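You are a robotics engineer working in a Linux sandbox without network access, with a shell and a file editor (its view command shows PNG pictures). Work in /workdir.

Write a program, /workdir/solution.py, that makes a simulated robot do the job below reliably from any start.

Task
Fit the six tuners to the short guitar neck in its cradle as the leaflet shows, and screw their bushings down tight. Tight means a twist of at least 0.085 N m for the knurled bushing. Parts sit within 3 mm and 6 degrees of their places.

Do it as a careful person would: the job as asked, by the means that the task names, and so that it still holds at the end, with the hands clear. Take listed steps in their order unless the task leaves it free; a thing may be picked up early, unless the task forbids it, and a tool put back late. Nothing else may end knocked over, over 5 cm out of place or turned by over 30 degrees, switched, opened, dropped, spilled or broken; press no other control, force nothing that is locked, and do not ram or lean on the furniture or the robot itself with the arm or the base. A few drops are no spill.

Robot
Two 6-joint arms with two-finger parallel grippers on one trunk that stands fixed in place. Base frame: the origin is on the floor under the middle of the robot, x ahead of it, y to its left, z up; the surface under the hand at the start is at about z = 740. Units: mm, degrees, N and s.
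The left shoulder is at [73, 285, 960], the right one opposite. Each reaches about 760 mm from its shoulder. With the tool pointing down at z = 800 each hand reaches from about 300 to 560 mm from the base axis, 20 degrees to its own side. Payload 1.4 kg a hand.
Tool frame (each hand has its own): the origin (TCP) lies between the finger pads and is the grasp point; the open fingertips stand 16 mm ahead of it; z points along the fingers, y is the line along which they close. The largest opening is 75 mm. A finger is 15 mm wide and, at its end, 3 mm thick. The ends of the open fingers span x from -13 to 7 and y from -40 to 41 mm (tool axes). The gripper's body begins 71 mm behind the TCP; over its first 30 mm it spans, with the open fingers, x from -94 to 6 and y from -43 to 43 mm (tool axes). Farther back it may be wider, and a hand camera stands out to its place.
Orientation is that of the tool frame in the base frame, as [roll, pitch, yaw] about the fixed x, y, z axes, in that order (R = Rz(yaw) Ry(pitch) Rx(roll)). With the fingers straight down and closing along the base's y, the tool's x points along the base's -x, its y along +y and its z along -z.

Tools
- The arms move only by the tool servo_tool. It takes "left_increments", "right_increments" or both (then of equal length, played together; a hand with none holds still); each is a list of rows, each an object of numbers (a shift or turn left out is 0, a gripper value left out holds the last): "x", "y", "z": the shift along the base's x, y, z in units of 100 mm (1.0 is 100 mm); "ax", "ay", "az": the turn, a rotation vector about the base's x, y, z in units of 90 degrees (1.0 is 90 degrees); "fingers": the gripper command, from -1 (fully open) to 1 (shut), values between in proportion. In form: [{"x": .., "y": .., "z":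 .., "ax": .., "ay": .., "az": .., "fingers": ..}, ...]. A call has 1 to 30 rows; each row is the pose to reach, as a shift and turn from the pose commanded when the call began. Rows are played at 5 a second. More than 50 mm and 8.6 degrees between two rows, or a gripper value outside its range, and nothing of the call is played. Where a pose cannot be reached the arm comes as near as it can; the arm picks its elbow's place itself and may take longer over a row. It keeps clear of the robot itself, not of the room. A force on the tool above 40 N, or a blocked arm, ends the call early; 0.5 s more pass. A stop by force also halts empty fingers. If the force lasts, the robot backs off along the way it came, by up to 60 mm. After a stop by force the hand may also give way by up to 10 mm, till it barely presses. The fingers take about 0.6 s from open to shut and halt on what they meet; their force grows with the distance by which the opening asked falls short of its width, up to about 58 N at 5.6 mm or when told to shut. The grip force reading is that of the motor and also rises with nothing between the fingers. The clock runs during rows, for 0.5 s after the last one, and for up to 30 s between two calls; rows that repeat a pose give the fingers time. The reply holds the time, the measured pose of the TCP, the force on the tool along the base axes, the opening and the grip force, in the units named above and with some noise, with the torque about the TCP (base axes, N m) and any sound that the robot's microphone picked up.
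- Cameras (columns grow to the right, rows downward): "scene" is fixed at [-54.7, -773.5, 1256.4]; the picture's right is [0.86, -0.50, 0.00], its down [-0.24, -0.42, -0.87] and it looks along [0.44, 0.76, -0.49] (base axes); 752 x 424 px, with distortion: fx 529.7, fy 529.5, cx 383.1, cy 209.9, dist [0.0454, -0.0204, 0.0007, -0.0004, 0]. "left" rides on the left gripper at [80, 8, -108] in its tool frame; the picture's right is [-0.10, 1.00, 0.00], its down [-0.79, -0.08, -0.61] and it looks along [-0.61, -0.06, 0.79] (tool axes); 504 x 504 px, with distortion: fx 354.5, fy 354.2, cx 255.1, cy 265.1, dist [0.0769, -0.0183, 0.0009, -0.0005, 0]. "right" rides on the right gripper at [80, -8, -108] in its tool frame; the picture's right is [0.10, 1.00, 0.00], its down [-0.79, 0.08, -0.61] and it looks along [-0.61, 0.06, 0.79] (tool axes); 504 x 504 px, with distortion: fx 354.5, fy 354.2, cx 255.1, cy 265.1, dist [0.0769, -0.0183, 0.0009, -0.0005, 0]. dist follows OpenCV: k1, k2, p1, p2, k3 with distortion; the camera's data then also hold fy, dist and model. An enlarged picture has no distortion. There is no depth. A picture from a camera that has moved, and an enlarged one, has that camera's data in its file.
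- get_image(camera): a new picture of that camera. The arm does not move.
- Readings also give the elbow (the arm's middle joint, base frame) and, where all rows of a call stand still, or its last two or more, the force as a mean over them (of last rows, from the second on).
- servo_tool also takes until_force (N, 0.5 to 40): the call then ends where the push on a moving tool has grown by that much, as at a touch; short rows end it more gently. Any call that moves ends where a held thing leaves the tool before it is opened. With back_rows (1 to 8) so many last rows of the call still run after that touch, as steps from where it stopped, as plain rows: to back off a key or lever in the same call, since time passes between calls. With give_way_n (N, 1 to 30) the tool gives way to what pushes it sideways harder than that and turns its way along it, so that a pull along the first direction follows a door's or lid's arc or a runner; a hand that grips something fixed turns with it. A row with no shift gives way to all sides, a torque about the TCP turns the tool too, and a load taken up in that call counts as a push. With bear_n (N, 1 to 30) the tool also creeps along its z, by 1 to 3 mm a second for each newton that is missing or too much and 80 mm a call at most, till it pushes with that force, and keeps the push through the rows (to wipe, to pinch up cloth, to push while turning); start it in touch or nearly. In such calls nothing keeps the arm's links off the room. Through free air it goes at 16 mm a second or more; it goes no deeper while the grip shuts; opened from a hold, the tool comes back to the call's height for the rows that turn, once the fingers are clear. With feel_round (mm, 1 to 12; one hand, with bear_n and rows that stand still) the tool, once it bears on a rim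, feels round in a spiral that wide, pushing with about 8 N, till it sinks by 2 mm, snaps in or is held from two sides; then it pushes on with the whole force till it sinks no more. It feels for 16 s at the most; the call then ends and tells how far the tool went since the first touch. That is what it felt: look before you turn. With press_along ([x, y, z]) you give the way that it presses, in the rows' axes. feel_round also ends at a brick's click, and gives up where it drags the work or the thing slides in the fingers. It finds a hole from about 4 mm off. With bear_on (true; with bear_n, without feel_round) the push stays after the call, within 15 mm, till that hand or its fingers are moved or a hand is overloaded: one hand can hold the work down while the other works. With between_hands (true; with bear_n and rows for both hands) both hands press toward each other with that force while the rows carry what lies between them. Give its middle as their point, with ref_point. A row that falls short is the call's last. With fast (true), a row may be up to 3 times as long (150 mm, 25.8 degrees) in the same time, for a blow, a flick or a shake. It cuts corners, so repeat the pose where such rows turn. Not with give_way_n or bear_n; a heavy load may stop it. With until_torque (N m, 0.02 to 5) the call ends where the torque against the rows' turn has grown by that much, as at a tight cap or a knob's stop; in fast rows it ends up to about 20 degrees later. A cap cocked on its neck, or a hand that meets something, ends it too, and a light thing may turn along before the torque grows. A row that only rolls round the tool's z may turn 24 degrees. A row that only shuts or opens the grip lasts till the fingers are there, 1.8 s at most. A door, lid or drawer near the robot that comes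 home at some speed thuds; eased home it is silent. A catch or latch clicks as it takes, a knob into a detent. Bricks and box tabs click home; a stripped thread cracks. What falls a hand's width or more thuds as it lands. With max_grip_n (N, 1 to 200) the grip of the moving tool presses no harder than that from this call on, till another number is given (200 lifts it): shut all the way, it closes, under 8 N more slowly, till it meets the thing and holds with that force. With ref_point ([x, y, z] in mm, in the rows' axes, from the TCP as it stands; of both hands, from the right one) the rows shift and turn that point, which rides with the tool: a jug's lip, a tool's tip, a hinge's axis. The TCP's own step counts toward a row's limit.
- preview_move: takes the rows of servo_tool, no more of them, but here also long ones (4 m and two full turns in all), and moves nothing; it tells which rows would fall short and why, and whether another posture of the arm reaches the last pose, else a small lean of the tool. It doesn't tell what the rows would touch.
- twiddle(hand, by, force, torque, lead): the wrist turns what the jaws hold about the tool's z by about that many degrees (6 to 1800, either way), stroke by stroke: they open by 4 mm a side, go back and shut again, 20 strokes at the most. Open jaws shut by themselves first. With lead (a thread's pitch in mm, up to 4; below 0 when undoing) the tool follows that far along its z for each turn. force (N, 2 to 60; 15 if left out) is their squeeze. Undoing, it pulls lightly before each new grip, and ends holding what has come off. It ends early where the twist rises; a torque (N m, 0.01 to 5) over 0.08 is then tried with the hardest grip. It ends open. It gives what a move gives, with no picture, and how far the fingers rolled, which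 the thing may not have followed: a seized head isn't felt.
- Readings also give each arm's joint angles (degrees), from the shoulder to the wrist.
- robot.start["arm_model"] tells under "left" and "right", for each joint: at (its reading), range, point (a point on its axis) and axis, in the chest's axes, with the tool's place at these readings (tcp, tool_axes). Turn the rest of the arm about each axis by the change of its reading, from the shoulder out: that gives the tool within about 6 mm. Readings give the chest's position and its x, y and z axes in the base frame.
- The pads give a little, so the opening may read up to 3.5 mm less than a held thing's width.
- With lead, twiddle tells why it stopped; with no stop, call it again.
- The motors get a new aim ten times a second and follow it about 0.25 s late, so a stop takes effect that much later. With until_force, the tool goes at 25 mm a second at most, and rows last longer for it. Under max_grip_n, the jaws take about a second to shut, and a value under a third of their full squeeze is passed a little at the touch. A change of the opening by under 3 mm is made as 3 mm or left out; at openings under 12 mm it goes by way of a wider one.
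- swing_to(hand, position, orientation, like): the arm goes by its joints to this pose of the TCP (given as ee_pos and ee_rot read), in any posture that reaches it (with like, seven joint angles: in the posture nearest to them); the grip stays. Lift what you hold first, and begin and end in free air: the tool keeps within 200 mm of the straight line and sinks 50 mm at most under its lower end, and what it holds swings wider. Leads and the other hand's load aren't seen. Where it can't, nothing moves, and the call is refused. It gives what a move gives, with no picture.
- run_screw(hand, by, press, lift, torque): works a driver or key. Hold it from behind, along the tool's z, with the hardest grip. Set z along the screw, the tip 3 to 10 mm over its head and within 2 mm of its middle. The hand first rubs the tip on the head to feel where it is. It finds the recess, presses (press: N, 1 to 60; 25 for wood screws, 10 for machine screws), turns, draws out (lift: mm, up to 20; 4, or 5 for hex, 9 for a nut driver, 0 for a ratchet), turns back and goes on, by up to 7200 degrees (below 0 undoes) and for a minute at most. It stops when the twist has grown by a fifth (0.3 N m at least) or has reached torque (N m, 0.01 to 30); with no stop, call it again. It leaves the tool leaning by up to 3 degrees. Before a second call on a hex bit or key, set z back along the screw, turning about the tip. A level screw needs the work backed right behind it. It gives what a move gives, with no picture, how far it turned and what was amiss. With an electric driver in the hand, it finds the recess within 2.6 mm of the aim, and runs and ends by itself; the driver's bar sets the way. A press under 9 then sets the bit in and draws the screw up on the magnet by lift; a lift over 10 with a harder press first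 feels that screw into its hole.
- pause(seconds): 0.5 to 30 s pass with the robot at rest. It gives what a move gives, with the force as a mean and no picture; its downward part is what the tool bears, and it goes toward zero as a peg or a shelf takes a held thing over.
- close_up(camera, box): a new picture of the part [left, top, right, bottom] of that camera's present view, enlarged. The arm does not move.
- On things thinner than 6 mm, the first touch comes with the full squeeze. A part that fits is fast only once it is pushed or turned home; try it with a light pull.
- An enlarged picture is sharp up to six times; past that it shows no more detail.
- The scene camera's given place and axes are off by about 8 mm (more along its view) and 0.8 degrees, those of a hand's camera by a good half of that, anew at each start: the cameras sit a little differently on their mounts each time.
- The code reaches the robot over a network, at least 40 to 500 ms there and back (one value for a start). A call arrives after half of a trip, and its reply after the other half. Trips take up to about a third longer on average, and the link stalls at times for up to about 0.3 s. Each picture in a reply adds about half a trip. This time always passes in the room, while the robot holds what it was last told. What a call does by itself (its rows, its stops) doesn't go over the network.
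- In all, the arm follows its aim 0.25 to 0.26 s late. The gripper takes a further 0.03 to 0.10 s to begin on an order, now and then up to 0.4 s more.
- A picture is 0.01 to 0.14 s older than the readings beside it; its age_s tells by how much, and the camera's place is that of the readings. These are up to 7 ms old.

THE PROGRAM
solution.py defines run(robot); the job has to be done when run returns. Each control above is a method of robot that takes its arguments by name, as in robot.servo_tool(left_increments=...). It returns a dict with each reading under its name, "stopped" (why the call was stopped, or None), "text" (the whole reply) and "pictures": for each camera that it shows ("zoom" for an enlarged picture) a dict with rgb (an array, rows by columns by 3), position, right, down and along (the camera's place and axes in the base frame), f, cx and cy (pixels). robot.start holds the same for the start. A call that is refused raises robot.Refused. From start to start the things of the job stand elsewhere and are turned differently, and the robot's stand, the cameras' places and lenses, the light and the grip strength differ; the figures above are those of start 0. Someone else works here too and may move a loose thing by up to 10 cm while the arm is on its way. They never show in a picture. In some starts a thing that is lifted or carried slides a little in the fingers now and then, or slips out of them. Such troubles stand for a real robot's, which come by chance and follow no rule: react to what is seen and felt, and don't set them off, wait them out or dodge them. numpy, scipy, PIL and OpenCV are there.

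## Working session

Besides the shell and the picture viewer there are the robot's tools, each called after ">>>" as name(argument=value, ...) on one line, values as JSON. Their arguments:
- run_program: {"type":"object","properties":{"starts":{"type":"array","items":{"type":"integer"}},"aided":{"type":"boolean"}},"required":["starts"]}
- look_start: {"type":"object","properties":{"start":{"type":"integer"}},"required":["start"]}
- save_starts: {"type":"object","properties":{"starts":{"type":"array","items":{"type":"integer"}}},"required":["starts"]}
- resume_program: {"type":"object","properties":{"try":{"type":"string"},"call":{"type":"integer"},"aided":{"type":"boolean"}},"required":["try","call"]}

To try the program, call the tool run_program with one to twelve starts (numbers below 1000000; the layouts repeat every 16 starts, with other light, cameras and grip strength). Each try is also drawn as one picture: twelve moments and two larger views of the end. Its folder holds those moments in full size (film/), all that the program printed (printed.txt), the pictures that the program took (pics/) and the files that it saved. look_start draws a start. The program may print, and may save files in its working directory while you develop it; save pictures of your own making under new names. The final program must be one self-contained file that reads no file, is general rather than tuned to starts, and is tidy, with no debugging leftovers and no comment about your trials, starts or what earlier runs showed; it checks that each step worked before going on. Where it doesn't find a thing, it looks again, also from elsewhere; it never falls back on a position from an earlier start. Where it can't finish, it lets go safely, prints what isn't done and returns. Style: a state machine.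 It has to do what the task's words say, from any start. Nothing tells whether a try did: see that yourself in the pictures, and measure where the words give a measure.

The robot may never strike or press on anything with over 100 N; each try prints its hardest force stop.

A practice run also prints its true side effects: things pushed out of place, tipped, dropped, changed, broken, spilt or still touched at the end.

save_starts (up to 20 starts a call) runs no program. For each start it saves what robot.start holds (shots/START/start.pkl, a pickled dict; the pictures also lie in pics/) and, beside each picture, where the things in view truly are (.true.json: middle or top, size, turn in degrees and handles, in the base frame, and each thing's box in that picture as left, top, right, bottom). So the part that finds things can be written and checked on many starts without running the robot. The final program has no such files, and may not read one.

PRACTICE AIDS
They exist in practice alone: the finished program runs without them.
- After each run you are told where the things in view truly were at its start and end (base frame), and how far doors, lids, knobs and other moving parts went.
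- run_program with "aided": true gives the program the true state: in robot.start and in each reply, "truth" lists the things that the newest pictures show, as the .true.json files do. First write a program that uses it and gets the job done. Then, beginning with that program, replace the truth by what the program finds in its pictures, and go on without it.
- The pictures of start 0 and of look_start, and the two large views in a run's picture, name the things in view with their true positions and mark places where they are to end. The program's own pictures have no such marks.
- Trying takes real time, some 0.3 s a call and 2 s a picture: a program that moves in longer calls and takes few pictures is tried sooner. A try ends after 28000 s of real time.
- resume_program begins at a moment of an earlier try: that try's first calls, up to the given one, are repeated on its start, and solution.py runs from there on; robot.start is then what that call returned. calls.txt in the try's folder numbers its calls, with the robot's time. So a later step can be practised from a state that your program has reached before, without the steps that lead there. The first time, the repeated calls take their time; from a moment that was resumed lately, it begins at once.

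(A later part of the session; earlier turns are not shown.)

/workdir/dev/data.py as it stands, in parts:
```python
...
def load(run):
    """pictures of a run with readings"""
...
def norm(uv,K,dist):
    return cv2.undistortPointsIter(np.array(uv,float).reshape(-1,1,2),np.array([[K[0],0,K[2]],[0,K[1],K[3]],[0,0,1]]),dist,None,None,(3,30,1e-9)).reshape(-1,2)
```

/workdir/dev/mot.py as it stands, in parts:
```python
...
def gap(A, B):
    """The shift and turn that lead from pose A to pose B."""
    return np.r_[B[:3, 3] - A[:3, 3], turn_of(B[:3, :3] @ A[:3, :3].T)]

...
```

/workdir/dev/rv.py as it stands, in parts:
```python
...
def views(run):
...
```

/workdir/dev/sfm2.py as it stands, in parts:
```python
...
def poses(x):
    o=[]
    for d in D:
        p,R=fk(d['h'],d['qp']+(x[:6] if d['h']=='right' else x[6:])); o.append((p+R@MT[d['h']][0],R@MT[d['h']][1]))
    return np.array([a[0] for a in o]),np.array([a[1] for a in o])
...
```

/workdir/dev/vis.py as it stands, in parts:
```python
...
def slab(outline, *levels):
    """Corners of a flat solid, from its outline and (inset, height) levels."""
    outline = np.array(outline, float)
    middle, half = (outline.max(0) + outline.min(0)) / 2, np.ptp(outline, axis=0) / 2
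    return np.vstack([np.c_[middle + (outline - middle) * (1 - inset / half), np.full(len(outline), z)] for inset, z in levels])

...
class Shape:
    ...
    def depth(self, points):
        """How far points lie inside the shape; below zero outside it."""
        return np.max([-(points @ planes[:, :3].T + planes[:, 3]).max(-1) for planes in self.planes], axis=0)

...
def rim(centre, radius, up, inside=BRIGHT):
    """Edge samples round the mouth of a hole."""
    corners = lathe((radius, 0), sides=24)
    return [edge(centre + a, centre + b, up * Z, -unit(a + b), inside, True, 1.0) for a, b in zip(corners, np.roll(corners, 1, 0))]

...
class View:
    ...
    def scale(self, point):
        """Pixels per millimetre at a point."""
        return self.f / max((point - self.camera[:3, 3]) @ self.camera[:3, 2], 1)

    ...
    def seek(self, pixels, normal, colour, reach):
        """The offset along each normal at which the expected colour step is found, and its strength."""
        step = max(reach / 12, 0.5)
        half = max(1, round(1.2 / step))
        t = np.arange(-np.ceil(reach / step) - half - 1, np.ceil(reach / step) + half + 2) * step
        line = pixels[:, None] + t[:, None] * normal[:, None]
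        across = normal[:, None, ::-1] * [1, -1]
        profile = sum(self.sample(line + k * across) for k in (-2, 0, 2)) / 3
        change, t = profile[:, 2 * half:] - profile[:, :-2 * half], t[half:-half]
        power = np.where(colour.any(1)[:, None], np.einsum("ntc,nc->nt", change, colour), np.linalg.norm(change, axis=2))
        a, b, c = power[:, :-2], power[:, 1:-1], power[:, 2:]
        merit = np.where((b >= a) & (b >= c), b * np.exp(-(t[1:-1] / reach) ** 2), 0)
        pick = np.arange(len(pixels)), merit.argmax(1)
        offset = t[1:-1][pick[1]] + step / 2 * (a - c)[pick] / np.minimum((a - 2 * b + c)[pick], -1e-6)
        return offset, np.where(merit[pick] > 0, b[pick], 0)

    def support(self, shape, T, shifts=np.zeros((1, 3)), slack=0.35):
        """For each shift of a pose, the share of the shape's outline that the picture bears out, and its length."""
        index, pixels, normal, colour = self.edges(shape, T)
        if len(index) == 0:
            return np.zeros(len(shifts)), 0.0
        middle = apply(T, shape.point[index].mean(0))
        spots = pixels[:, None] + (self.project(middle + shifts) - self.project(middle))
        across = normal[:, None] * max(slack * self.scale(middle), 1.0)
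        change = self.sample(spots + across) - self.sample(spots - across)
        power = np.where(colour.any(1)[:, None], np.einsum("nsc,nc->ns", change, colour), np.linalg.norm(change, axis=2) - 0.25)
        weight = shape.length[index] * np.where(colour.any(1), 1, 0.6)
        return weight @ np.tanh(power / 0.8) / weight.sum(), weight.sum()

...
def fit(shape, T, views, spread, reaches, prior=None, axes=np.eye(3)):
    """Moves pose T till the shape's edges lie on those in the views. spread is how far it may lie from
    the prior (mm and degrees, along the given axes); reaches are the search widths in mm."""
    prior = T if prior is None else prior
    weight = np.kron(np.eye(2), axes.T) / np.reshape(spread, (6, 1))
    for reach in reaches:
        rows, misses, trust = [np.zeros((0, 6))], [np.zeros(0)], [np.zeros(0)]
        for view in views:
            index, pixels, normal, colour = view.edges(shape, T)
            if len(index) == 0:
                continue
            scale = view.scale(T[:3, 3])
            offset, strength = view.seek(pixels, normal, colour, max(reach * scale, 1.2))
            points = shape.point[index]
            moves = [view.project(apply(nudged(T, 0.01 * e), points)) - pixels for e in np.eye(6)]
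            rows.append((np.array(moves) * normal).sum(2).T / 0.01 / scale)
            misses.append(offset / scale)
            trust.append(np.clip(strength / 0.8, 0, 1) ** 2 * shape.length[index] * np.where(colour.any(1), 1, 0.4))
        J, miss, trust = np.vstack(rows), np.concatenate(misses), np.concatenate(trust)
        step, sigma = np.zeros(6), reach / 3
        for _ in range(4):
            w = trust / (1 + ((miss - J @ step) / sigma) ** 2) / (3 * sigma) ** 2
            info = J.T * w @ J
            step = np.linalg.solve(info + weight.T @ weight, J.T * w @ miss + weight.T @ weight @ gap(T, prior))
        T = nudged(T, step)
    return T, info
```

```bash
mkdir -p /workdir/src /workdir/build; cd /workdir; cat > src/1_geometry.py <<'E'
"""Fits six tuners to a short guitar neck in its cradle and screws their bushings tight.

Lengths are in mm, angles in degrees, poses are 4 x 4 matrices in the base frame. The arms are
calibrated against the cradle's blue block, things are located by fitting the edges of their
shapes to the hand cameras' pictures, and a state machine (Job) works through the leaflet.
"""
from collections import namedtuple
from functools import lru_cache

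import cv2
import numpy as np
from scipy.optimize import least_squares
from scipy.spatial import ConvexHull
from scipy.spatial.transform import Rotation

X, Y, Z = np.eye(3)
DOWN = np.diag([-1.0, 1.0, -1.0])
TABLE = 740.0


class Trouble(Exception):
    """A step did not work out; the job looks again and goes on from what it finds."""


# ---------------------------------------------------------------- poses

def turn(vector):
    """Rotation matrices for rotation vectors."""
    v = np.radians(np.asarray(vector, float))
    return Rotation.from_rotvec(v.reshape(-1, 3)).as_matrix().reshape(v.shape[:-1] + (3, 3))


def about(axis, degrees):
    return turn(np.multiply.outer(degrees, axis))


def turn_of(matrix):
    return Rotation.from_matrix(matrix).as_rotvec(degrees=True)


def pose(position=(0, 0, 0), rotation=np.eye(3)):
    position, rotation = np.asarray(position, float), np.asarray(rotation, float)
    out = np.zeros(np.broadcast_shapes(position.shape[:-1], rotation.shape[:-2]) + (4, 4))
    out[..., :3, :3], out[..., :3, 3], out[..., 3, 3] = rotation, position, 1
    return out


def inv(T):
    return np.linalg.inv(T)


def apply(T, points):
    points = np.asarray(points, float)
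    if points.ndim == 1:
        return T[..., :3, :3] @ points + T[..., :3, 3]
    return points @ np.swapaxes(T[..., :3, :3], -1, -2) + T[..., None, :3, 3]


def shifted(T, shift):
    return pose(shift) @ T


def raised(T, height):
    return shifted(T, np.multiply.outer(height, Z))


def nudged(T, step):
    return pose(T[..., :3, 3] + step[..., :3], turn(step[..., 3:]) @ T[..., :3, :3])


def gap(A, B):
    """The shift and turn that lead from pose A to pose B."""
    return np.r_[B[:3, 3] - A[:3, 3], turn_of(B[:3, :3] @ A[:3, :3].T)]


def length(v):
    return np.linalg.norm(v, axis=-1)


def unit(v):
    return v / np.maximum(length(v), 1e-9)[..., None]


def angle(a, b):
    return np.degrees(np.arccos(np.clip((unit(a) * unit(b)).sum(-1), -1, 1)))


def bearing(v):
    return np.degrees(np.arctan2(v[..., 1], v[..., 0]))


def tilt(T):
    return angle(T[..., :3, 2], Z)


def hand(yaw=0, lean=0, roll=0):
    """The tool's rotation: fingers down, leaning forward about the line along which they close."""
    return about(Z, yaw) @ about(Y, -np.asarray(lean)) @ about(X, roll) @ DOWN


def combinations(*values):
    """One flat array for each list of values, holding every combination."""
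    return [column.ravel() for column in np.meshgrid(*values, indexing="ij")]


def grid(reach, step, axes=(X, Y)):
    counts = np.round(np.broadcast_to(reach, len(axes)) / step)
    return np.transpose(combinations(*[np.arange(-n, n + 1) * step for n in counts])) @ np.array(axes)


E
cat > src/2_arm.py <<'E'
# ---------------------------------------------------------------- arms

ARM_BASE = {"left": np.array([60.0, 300.0, 960.0]), "right": np.array([60.0, -300.0, 960.0])}
JOINT_LOW = np.array([-148, -88, 20, -88, -88, -118.0])
JOINT_HIGH = np.array([148, 118, 175, 88, 88, 118.0])
WRIST_TO_TCP = np.array([44, 0, 166.3])
FRICTION_LAG = np.array([0.12, 0.33, 0.28, 0.7, 0.48, 0.65])
BACKLASH = 0.09
OPEN = 75.0
# Likely size of an arm's errors: joint offsets, sag per N m, shift of the arm, shift and turn of its camera.
ERROR_SPREAD = np.r_[2, 2.5, 2.5, 4, 3, 3, 0.1, 0.4, 0.6, 3, 4, 1, 15, 15, 15, 4, 4, 4, 0.6, 0.6, 0.6]


def chain(side, q):
    """Joint origins, joint axes and tool pose for joint angles q."""
    q = np.asarray(q, float)
    R1 = about(Z, q[..., 0])
    R2 = R1 @ about(Y, q[..., 1])
    R3 = R2 @ about(Y, q[..., 2] - 90)
    R4 = R3 @ about(Y, q[..., 3] - 90)
    R5 = R4 @ about(X, -q[..., 4])
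    R6 = R5 @ about(Z, -q[..., 5]) @ DOWN
    shoulder = ARM_BASE[side] + R1 @ [20, 0, 0]
    elbow = shoulder + R2 @ [0, 0, 264]
    knuckle = elbow + R3 @ [245, 0, 60]
    wrist = knuckle + R4 @ [0, 0, -74]
    origins = np.stack([np.broadcast_to(ARM_BASE[side], wrist.shape), shoulder, elbow, knuckle, wrist, wrist], -2)
    axes = np.stack([R1[..., 2], R1[..., 1], R1[..., 1], R1[..., 1], -R4[..., 0], -R5[..., 2]], -2)
    return origins, axes, pose(wrist + R6 @ WRIST_TO_TCP, R6)


def forward(side, q):
    return chain(side, q)[2]


def inverse(side, T):
    """Joint angles for tool poses; where the arm is too short, its elbow comes out straight."""
    R = T[..., :3, :3]
    wrist = T[..., :3, 3] - R @ WRIST_TO_TCP - ARM_BASE[side]
    q1 = bearing(wrist)
    M = about(Z, -q1) @ R @ DOWN
    pitch = np.arctan2(M[..., 0, 2], M[..., 2, 2])
    u = np.hypot(wrist[..., 0], wrist[..., 1]) - 20 + 74 * np.sin(pitch)
    v = wrist[..., 2] + 74 * np.cos(pitch)
    forearm = np.hypot(245, 60)
    bend = np.arccos(np.clip((u * u + v * v - 264 ** 2 - forearm ** 2) / (2 * 264 * forearm), -1, 1))
    q2 = np.arctan2(u, v) - np.arctan2(forearm * np.sin(bend), 264 + forearm * np.cos(bend))
    q3 = bend + np.arctan2(60, 245)
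    q5, q6 = np.arcsin(np.clip(M[..., 1, 2], -1, 1)), -np.arctan2(M[..., 1, 0], M[..., 1, 1])
    return np.stack([q1, *np.degrees([q2, q3, pitch + np.pi - q2 - q3, q5, q6])], -1)


def gravity(side, q):
    """Torque of the arm's own weight on each joint, N m."""
    origins, axes, tool = chain(side, q)
    links = (origins[..., 1:4, :] + origins[..., 2:5, :]) / 2
    wrist_and_hand = origins[..., 4:, :] + np.array([[20], [80]]) * tool[..., None, :3, 2]
    weights = np.triu(np.ones((6, 5)), -1) * np.array([1.4, 1.0, 0.45, 0.4, 0.6]) * 9.81e-3
    levers = weights @ np.concatenate([links, wrist_and_hand], -2) - weights.sum(1)[:, None] * origins
    return (np.cross(levers, -Z) * axes).sum(-1)


def camera_pose(picture):
    u, _, v = np.linalg.svd(np.transpose([picture["right"], picture["down"], picture["along"]]))
    return pose(picture["position"], u @ v)


class Arm:
    """One arm's readings, and the errors that lie between them and where the tool really is."""

    def __init__(self, side, start):
        self.side = side
        self.errors, self.slack, self.lag = np.zeros(len(ERROR_SPREAD)), np.zeros(6), FRICTION_LAG.copy()
        self.lens = {key: start["pictures"][side][key] for key in ("f", "cx", "cy", "dist")}
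        self.given_mount = inv(self.read_pose(start)) @ camera_pose(start["pictures"][side])
        self.q = inverse(side, self.read_pose(start))
        self.aim = self.q.copy()
        self.note(start)
        self.goal = self.tool()
        self.load = np.zeros((0, 3))

    def read_pose(self, reply):
        rotation = Rotation.from_euler("xyz", reply[self.side + "_ee_rot"], degrees=True)
        return pose(reply[self.side + "_ee_pos"], rotation.as_matrix())

    def note(self, reply):
        self.note_pose(self.read_pose(reply))
        self.width = reply[self.side + "_gripper_width"]
        self.force = np.array(reply.get(self.side + "_mean force", reply[self.side + "_wrist_force"]))
        self.torque = np.array(reply[self.side + "_wrist_torque"])

    def note_pose(self, T):
        q = inverse(self.side, T)
        self.slack = np.clip(self.slack + (q - self.q) / 0.15, -1, 1)
        self.q = q

    def bent(self, q):
        return self.errors[:6] + self.errors[6:12] * gravity(self.side, q)

    def tool_at(self, q, slack=0):
        return shifted(forward(self.side, q + self.bent(q) - BACKLASH * slack), self.errors[12:15])

    def tool(self):
        return self.tool_at(self.q, self.slack)

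    def mount(self):
        return nudged(self.given_mount, self.errors[15:])

    def joints(self, T):
        """The joint readings at which the tool really has the given poses."""
        q = inverse(self.side, shifted(T, -self.errors[12:15]))
        straight = q[..., 2] < JOINT_LOW[2]
        q = q - self.bent(q - self.bent(q))
        q[..., 2] = np.where(straight, 0, q[..., 2])
        return q

    def margin(self, T):
        """How far the joints stay from their limits at the given poses; below zero where out of reach."""
        q = self.joints(T)
        return np.minimum(q - JOINT_LOW, JOINT_HIGH - q).min(-1)


E
cat > src/3_vision.py <<'E'
# ---------------------------------------------------------------- shapes in pictures

# Colours by which a solid stands out from what lies behind its outline.
BRIGHT, BLUE, WARM = unit(np.array([[1, 1, 1], [0, 0, 1], [1, 0, -1.0]]))
COLD = unit(np.array([-1, -0.3, 0.3]))
ANY = np.zeros(3)


def box(low, high):
    return np.transpose(combinations(*zip(low, high))).astype(float)


def lathe(*rings, sides=24):
    """Corners of a solid turned round z, from (radius, height) rings."""
    a = np.arange(sides) * 2 * np.pi / sides
    return np.vstack([np.c_[r * np.cos(a), r * np.sin(a), np.full(sides, z)] for r, z in rings])


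def slab(outline, *levels):
    """Corners of a flat solid, from its outline and (inset, height) levels."""
    outline = np.array(outline, float)
    middle, half = (outline.max(0) + outline.min(0)) / 2, np.ptp(outline, axis=0) / 2
    return np.vstack([np.c_[middle + (outline - middle) * (1 - inset / half), np.full(len(outline), z)]
                      for inset, z in levels])


def rounded(low, high, radius):
    a = np.radians([0, 30, 60, 90])
    arc = radius * (np.c_[np.cos(a), np.sin(a)] - 1)
    return np.vstack([arc * sign + np.where(sign > 0, high, low) for sign in box((-1, -1), (1, 1))])


def edge(a, b, n1, n2, colour, sharp, spacing):
    """Samples along the edge from a to b between two faces with the normals n1 and n2."""
    size = length(b - a)
    count = max(1, round(size / spacing))
    points = a + np.outer((np.arange(count) + 0.5) / count, b - a)
    return np.c_[points, np.tile(np.r_[(b - a) / size, n1, n2, colour, sharp, size / count / spacing], (count, 1))]


def rim(centre, radius, up, colour):
    """Edge samples round the mouth of a hole."""
    corners = lathe((radius, 0))
    return [edge(centre + a, centre + b, up * Z, -unit(a + b), colour, True, 1.0)
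            for a, b in zip(corners, np.roll(corners, 1, 0))]


class Shape:
    """Convex solids, each given as (corners, colour), with samples along their edges.

    The edges of a solid whose colour is None are not looked for; marks are further edges."""

    def __init__(self, solids, spacing=1.0, marks=(), matte=True):
        self.matte = matte
        self.solids = [corners for corners, _ in solids]
        self.corners = np.vstack(self.solids)
        self.planes, rows = [], [np.zeros((0, 17))]
        for corners, colour in solids:
            hull = ConvexHull(corners)
            self.planes.append(np.unique(hull.equations.round(6), axis=0))
            for face, k in np.ndindex(hull.neighbors.shape):
                other = hull.neighbors[face, k]
                n1, n2 = hull.equations[[face, other], :3]
                if colour is not None and face < other and n1 @ n2 < 0.99999:
                    a, b = hull.points[np.delete(hull.simplices[face], k)]
                    rows.append(edge(a, b, n1, n2, colour, n1 @ n2 < 0.84, spacing))
        rows = np.vstack(rows)
        aside = 0.1 * (rows[:, 6:9] - rows[:, 9:12])
        flush = np.maximum(self.depth(rows[:, :3] + aside), self.depth(rows[:, :3] - aside)) > 0.05
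        rows = np.vstack([rows[~flush], *marks])
        self.point, self.along, self.n1, self.n2, self.colour = np.split(rows[:, :15], 5, axis=1)
        self.sharp, self.weight = rows[:, 15] > 0, rows[:, 16]

    def depth(self, points):
        """How far points lie inside the shape; below zero outside it."""
        return np.max([-(points @ planes[:, :3].T + planes[:, 3]).max(-1) for planes in self.planes], axis=0)

    def hides(self, points, eye, grown=-0.05):
        hidden = np.zeros(len(points), bool)
        for planes in self.planes:
            here = points @ planes[:, :3].T + planes[:, 3] - grown
            there = planes[:, :3] @ eye + planes[:, 3] - grown
            cross = here / np.where(here == there, 1e-9, here - there)
            enter, leave = np.where(here > 0, cross, 0).max(1), np.where(there > 0, cross, 1).min(1)
            hidden |= (enter < leave) & ~((here > 0) & (there > 0)).any(1)
        return hidden


class View:
    """An undistorted picture from a hand's camera. Screens are the things that stand in its way."""

    def __init__(self, picture, arm):
        self.rgb = picture["rgb"]
        self.f, self.centre = picture["f"], np.array([picture["cx"], picture["cy"]])
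        self.size = np.array(self.rgb.shape[1::-1])
        self.image = cv2.GaussianBlur(np.sqrt(self.rgb.astype(np.float32)), (0, 0), 0.8)
        self.arm, self.q, self.slack, self.width = arm, arm.q, arm.slack, arm.width
        self.locate()

    def locate(self):
        self.tool = self.arm.tool_at(self.q, self.slack)
        self.camera = self.tool @ self.arm.mount()
        self.eye = self.camera[:3, 3]
        self.screens = [(gripper(self.width), self.tool)]

    def project(self, points):
        c = (points - self.eye) @ self.camera[:3, :3]
        return self.centre + self.f * c[..., :2] / np.maximum(c[..., 2:], 1)

    def rays(self, pixels):
        flat = (pixels - self.centre) / self.f
        return unit(np.concatenate([flat, np.ones_like(flat[..., :1])], -1) @ self.camera[:3, :3].T)

    def at_height(self, pixels, z):
        rays = self.rays(pixels)
        return self.eye + rays * (z - self.eye[2]) / np.minimum(rays[..., 2:], -1e-3)

    def scale(self, point):
        """Pixels per millimetre at a point."""
        return self.f / np.maximum((point - self.eye) @ self.camera[:3, 2], 1)

    def shows(self, points, grown=0.8):
        pixels = self.project(points)
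        seen = ((pixels > 4) & (pixels < self.size - 4)).all(-1)
        for shape, T in self.screens:
            back = inv(T)
            seen[seen] = ~shape.hides(apply(back, points[seen]), apply(back, self.eye), grown)
        return seen

    def edges(self, shape, T):
        """The visible edge samples of a shape: indices, pixels, normals and the colour step along them."""
        eye = apply(inv(T), self.eye)
        sight = unit(eye - shape.point)
        f1, f2 = (shape.n1 * sight).sum(1), (shape.n2 * sight).sum(1)
        outline = (f1 > 0) != (f2 > 0)
        index = np.flatnonzero(outline | shape.sharp & (f1 > 0.1) & (f2 > 0.1))
        index = index[~shape.hides(shape.point[index], eye)]
        index = index[self.shows(apply(T, shape.point[index]))]
        point, n1, n2, outline = shape.point[index], shape.n1[index], shape.n2[index], outline[index, None]
        pixels = self.project(apply(T, point))
        normal = unit(self.project(apply(T, point + 0.1 * shape.along[index])) - pixels)[:, ::-1] * [1, -1]
        outward = self.project(apply(T, point + 0.1 * np.where(outline, n1 + n2, n2 - n1))) - pixels
        normal *= np.where((normal * outward).sum(1) < 0, -1, 1)[:, None]
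        rise = (n2 - n1) @ T[2, :3]
        shading = np.sign(rise) * (np.abs(rise) > 0.5) * shape.colour[index].any(1) * shape.matte
        return index, pixels, normal, np.where(outline, -shape.colour[index], np.outer(shading, BRIGHT))

    def sample(self, pixels):
        pixels = pixels.astype(np.float32)
        return cv2.remap(self.image, pixels[..., 0], pixels[..., 1], cv2.INTER_LINEAR, borderMode=cv2.BORDER_REPLICATE)

    def seek(self, pixels, normal, colour, reach):
        """The offset along each normal at which the expected colour step is found, and its strength."""
        step = max(reach / 12, 0.5)
        half = max(1, round(1.2 / step))
        count = np.ceil(reach / step) + half + 1
        t = np.arange(-count, count + 1) * step
        line = pixels[:, None] + t[:, None] * normal[:, None]
        along = normal[:, None, ::-1] * [1, -1]
        profile = sum(self.sample(line + k * along) for k in (-2, 0, 2)) / 3
        power, t = step_strength(profile[:, 2 * half:] - profile[:, :-2 * half], colour), t[half + 1:-half - 1]
        a, b, c = power[:, :-2], power[:, 1:-1], power[:, 2:]
        merit = np.where((b >= a) & (b >= c), b * np.exp(-(t / reach) ** 2), 0)
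        pick = np.arange(len(pixels)), merit.argmax(1)
        offset = t[pick[1]] + step / 2 * (a - c)[pick] / np.minimum((a - 2 * b + c)[pick], -1e-6)
        return offset, np.where(merit[pick] > 0, b[pick], 0)

    def support(self, shape, T, shifts, slack):
        """For each shift of a pose, how much of the shape's edges the picture bears out, and of how much."""
        index, pixels, normal, colour = self.edges(shape, T)
        if len(index) == 0:
            return np.zeros(len(shifts)), 0.0
        middle = apply(T, shape.point[index].mean(0))
        spots = pixels[:, None] + (self.project(middle + shifts) - self.project(middle))
        across = normal[:, None] * max(slack * self.scale(middle), 1.0)
        power = step_strength(self.sample(spots + across) - self.sample(spots - across), colour)
        weight = shape.weight[index] * np.where(colour.any(1), 1, 0.6)
        return weight @ np.tanh(power / 0.8), weight.sum()


def step_strength(change, colour):
    return np.where(colour.any(1)[:, None], np.einsum("nsc,nc->ns", change, colour), length(change) - 0.2)


def support(shape, T, views, shifts=np.zeros((1, 3)), slack=0.35):
    """The share of a shape's edges that the views bear out, for each shift of its pose."""
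    found, sought = zip(*[view.support(shape, T, shifts, slack) for view in views])
    return np.sum(found, axis=0) / (sum(sought) + 5)


def search(shape, poses, views, shifts, slack=0.35):
    """Each pose under the shift that suits the views best, the best supported first."""
    scores = np.array([support(shape, T, views, shifts, slack) for T in poses])
    return [shifted(poses[i], shifts[scores[i].argmax()]) for i in np.argsort(-scores.max(1))]


Fit = namedtuple("Fit", "pose support certainty")


def fit(shape, T, views, spread, reaches, prior=None, axes=np.eye(3)):
    """Moves pose T till the shape's edges lie on those in the views.

    spread tells how far it may lie from the prior, as shifts along and turns about the given axes;
    reaches are the widths within which the edges are sought, round by round."""
    prior = T if prior is None else prior
    stiffness = np.kron(np.eye(2), axes.T) / np.reshape(spread, (6, 1))
    stiffness = stiffness.T @ stiffness
    for reach in reaches:
        slopes, misses, trust = [np.zeros((0, 6))], [np.zeros(0)], [np.zeros(0)]
        for view in views:
            index, pixels, normal, colour = view.edges(shape, T)
            if len(index):
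                scale = view.scale(T[:3, 3])
                offset, strength = view.seek(pixels, normal, colour, max(reach * scale, 1.2))
                moves = view.project(apply(nudged(T, 0.01 * np.eye(6)), shape.point[index])) - pixels
                slopes.append((moves * normal).sum(2).T / 0.01 / scale)
                misses.append(offset / scale)
                trust.append(np.clip(strength / 0.8, 0, 1) ** 2 * shape.weight[index] * np.where(colour.any(1), 1, 0.4))
        J, miss, trust = np.vstack(slopes), np.concatenate(misses), np.concatenate(trust)
        step = np.zeros(6)
        for _ in range(4):
            w = trust / (reach ** 2 + 9 * (miss - J @ step) ** 2)
            certainty = J.T * w @ J
            step = np.linalg.solve(certainty + stiffness, J.T * w @ miss + stiffness @ gap(T, prior))
        T = nudged(T, step)
    return Fit(T, support(shape, T, views)[0], certainty)


E
python3 - <<'E'
import pickle,numpy as np
for n in list(range(16))+[16,17,20,22,26,29]:
    s=pickle.load(open(f'/workdir/shots/{n}/start.pkl','rb')); m=s['arm_model']; print(n,m['left']['point'][0],m['right']['point'][0],m['left']['range']==pickle.load(open('/workdir/shots/0/start.pkl','rb'))['arm_model']['left']['range'],[round(s['pictures'][k]['f']) for k in('left','right')],s['pictures']['left']['dist'][:2],end='\n')
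print(m['left']['range'])
E
```

```text
0 [60.0, 300.0, -40.9] [60.0, -300.0, -40.9] True [354, 354] [ 0.0769 -0.0183]
1 [60.0, 300.0, -40.9] [60.0, -300.0, -40.9] True [354, 354] [ 0.0769 -0.0183]
2 [60.0, 300.0, -40.9] [60.0, -300.0, -40.9] True [354, 354] [ 0.0769 -0.0183]
3 [60.0, 300.0, -40.9] [60.0, -300.0, -40.9] True [354, 354] [ 0.0769 -0.0183]
4 [60.0, 300.0, -40.9] [60.0, -300.0, -40.9] True [354, 354] [ 0.0769 -0.0183]
5 [60.0, 300.0, -40.9] [60.0, -300.0, -40.9] True [354, 354] [ 0.0769 -0.0183]
6 [60.0, 300.0, -40.9] [60.0, -300.0, -40.9] True [354, 354] [ 0.0769 -0.0183]
7 [60.0, 300.0, -40.9] [60.0, -300.0, -40.9] True [354, 354] [ 0.0769 -0.0183]
8 [60.0, 300.0, -40.9] [60.0, -300.0, -40.9] True [354, 354] [ 0.0769 -0.0183]
9 [60.0, 300.0, -40.9] [60.0, -300.0, -40.9] True [354, 354] [ 0.0769 -0.0183]
10 [60.0, 300.0, -40.9] [60.0, -300.0, -40.9] True [354, 354] [ 0.0769 -0.0183]
11 [60.0, 300.0, -40.9] [60.0, -300.0, -40.9] True [354, 354] [ 0.0769 -0.0183]
12 [60.0, 300.0, -40.9] [60.0, -300.0, -40.9] True [354, 354] [ 0.0769 -0.0183]
13 [60.0, 300.0, -40.9] [60.0, -300.0, -40.9] True [354, 354] [ 0.0769 -0.0183]
14 [60.0, 300.0, -40.9] [60.0, -300.0, -40.9] True [354, 354] [ 0.0769 -0.0183]
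15 [60.0, 300.0, -40.9] [60.0, -300.0, -40.9] True [354, 354] [ 0.0769 -0.0183]
16 [60.0, 300.0, -40.9] [60.0, -300.0, -40.9] True [354, 354] [ 0.0769 -0.0183]
17 [60.0, 300.0, -40.9] [60.0, -300.0, -40.9] True [354, 354] [ 0.0769 -0.0183]
20 [60.0, 300.0, -40.9] [60.0, -300.0, -40.9] True [354, 354] [ 0.0769 -0.0183]
22 [60.0, 300.0, -40.9] [60.0, -300.0, -40.9] True [354, 354] [ 0.0769 -0.0183]
26 [60.0, 300.0, -40.9] [60.0, -300.0, -40.9] True [354, 354] [ 0.0769 -0.0183]
29 [60.0, 300.0, -40.9] [60.0, -300.0, -40.9] True [354, 354] [ 0.0769 -0.0183]
[[-148.0, 173.0], [-88.0, 118.0], [0.0, 0.0], [2.0, 175.0], [-88.0, 88.0], [2.0, 178.0], [-118.0, 118.0]]
```

```bash
cd /workdir && ls -la . src dev
```

```text
.:
total 52
drwxr-xr-x 10 agent agent 4096 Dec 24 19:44 .
drwxr-xr-x 22 root  root  4096 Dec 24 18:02 ..
drwxr-xr-x  2 agent agent 4096 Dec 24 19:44 build
drwxr-xr-x  3 agent agent 4096 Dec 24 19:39 dev
drwxr-xr-x  2 agent agent 4096 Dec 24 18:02 pics
drwxr-xr-x 26 agent agent 4096 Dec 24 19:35 runs
drwxr-xr-x 30 agent agent 4096 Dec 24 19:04 shots
-rw-r--r--  1 agent agent  978 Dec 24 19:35 solution.py
drwxr-xr-x  2 agent agent 4096 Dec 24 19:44 src
drwxr-xr-x  3 agent agent 4096 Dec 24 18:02 start0
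drwxr-xr-x  2 agent agent 4096 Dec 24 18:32 tmp

dev:
total 164
drwxr-xr-x  3 agent agent  4096 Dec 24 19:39 .
drwxr-xr-x 10 agent agent  4096 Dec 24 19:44 ..
drwxr-xr-x  2 agent agent  4096 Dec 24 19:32 __pycache__
-rw-r--r--  1 agent agent  1603 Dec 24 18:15 data.py
-rw-r--r--  1 agent agent  2009 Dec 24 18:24 e1.py
-rw-r--r--  1 agent agent  1880 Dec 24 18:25 e2.py
-rw-r--r--  1 agent agent   852 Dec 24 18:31 e3.py
-rw-r--r--  1 agent agent  1038 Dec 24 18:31 e4.py
-rw-r--r--  1 agent agent  3023 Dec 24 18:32 e5.py
-rw-r--r--  1 agent agent   542 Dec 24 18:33 e6.py
-rw-r--r--  1 agent agent  5074 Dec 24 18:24 edge.py
-rw-r--r--  1 agent agent  1824 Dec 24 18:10 kin.py
-rw-r--r--  1 agent agent   759 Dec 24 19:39 layouts.py
-rw-r--r--  1 agent agent   906 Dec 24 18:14 mont.py
-rw-r--r--  1 agent agent  9492 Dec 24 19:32 mot.py
-rw-r--r--  1 agent agent   761 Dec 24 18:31 plot.py
-rw-r--r--  1 agent agent  1186 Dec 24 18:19 rect.py
-rw-r--r--  1 agent agent   655 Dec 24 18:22 rect2.py
-rw-r--r--  1 agent agent  1076 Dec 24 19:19 rv.py
-rw-r--r--  1 agent agent  2599 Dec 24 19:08 sfit.py
-rw-r--r--  1 agent agent  1468 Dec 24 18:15 sfm1.py
-rw-r--r--  1 agent agent  4896 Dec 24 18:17 sfm2.py
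-rw-r--r--  1 agent agent  2932 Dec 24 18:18 sfm3.py
-rw-r--r--  1 agent agent  2116 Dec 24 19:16 shapes.py
-rw-r--r--  1 agent agent  1002 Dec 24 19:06 t1.py
-rw-r--r--  1 agent agent   812 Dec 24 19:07 t2.py
-rw-r--r--  1 agent agent   885 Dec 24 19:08 t3.py
-rw-r--r--  1 agent agent   651 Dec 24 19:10 t4.py
-rw-r--r--  1 agent agent  1351 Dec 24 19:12 t5.py
-rw-r--r--  1 agent agent   730 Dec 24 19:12 t6.py
-rw-r--r--  1 agent agent   899 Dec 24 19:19 t7.py
-rw-r--r--  1 agent agent 11527 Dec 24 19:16 vis.py
-rw-r--r--  1 agent agent  4963 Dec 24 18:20 xlib.py
-rw-r--r--  1 agent agent  2860 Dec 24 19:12 xp.py

src:
total 32
drwxr-xr-x  2 agent agent  4096 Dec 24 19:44 .
drwxr-xr-x 10 agent agent  4096 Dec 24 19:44 ..
-rw-r--r--  1 agent agent  3145 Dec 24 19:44 1_geometry.py
-rw-r--r--  1 agent agent  5252 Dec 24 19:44 2_arm.py
-rw-r--r--  1 agent agent 11318 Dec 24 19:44 3_vision.py
```

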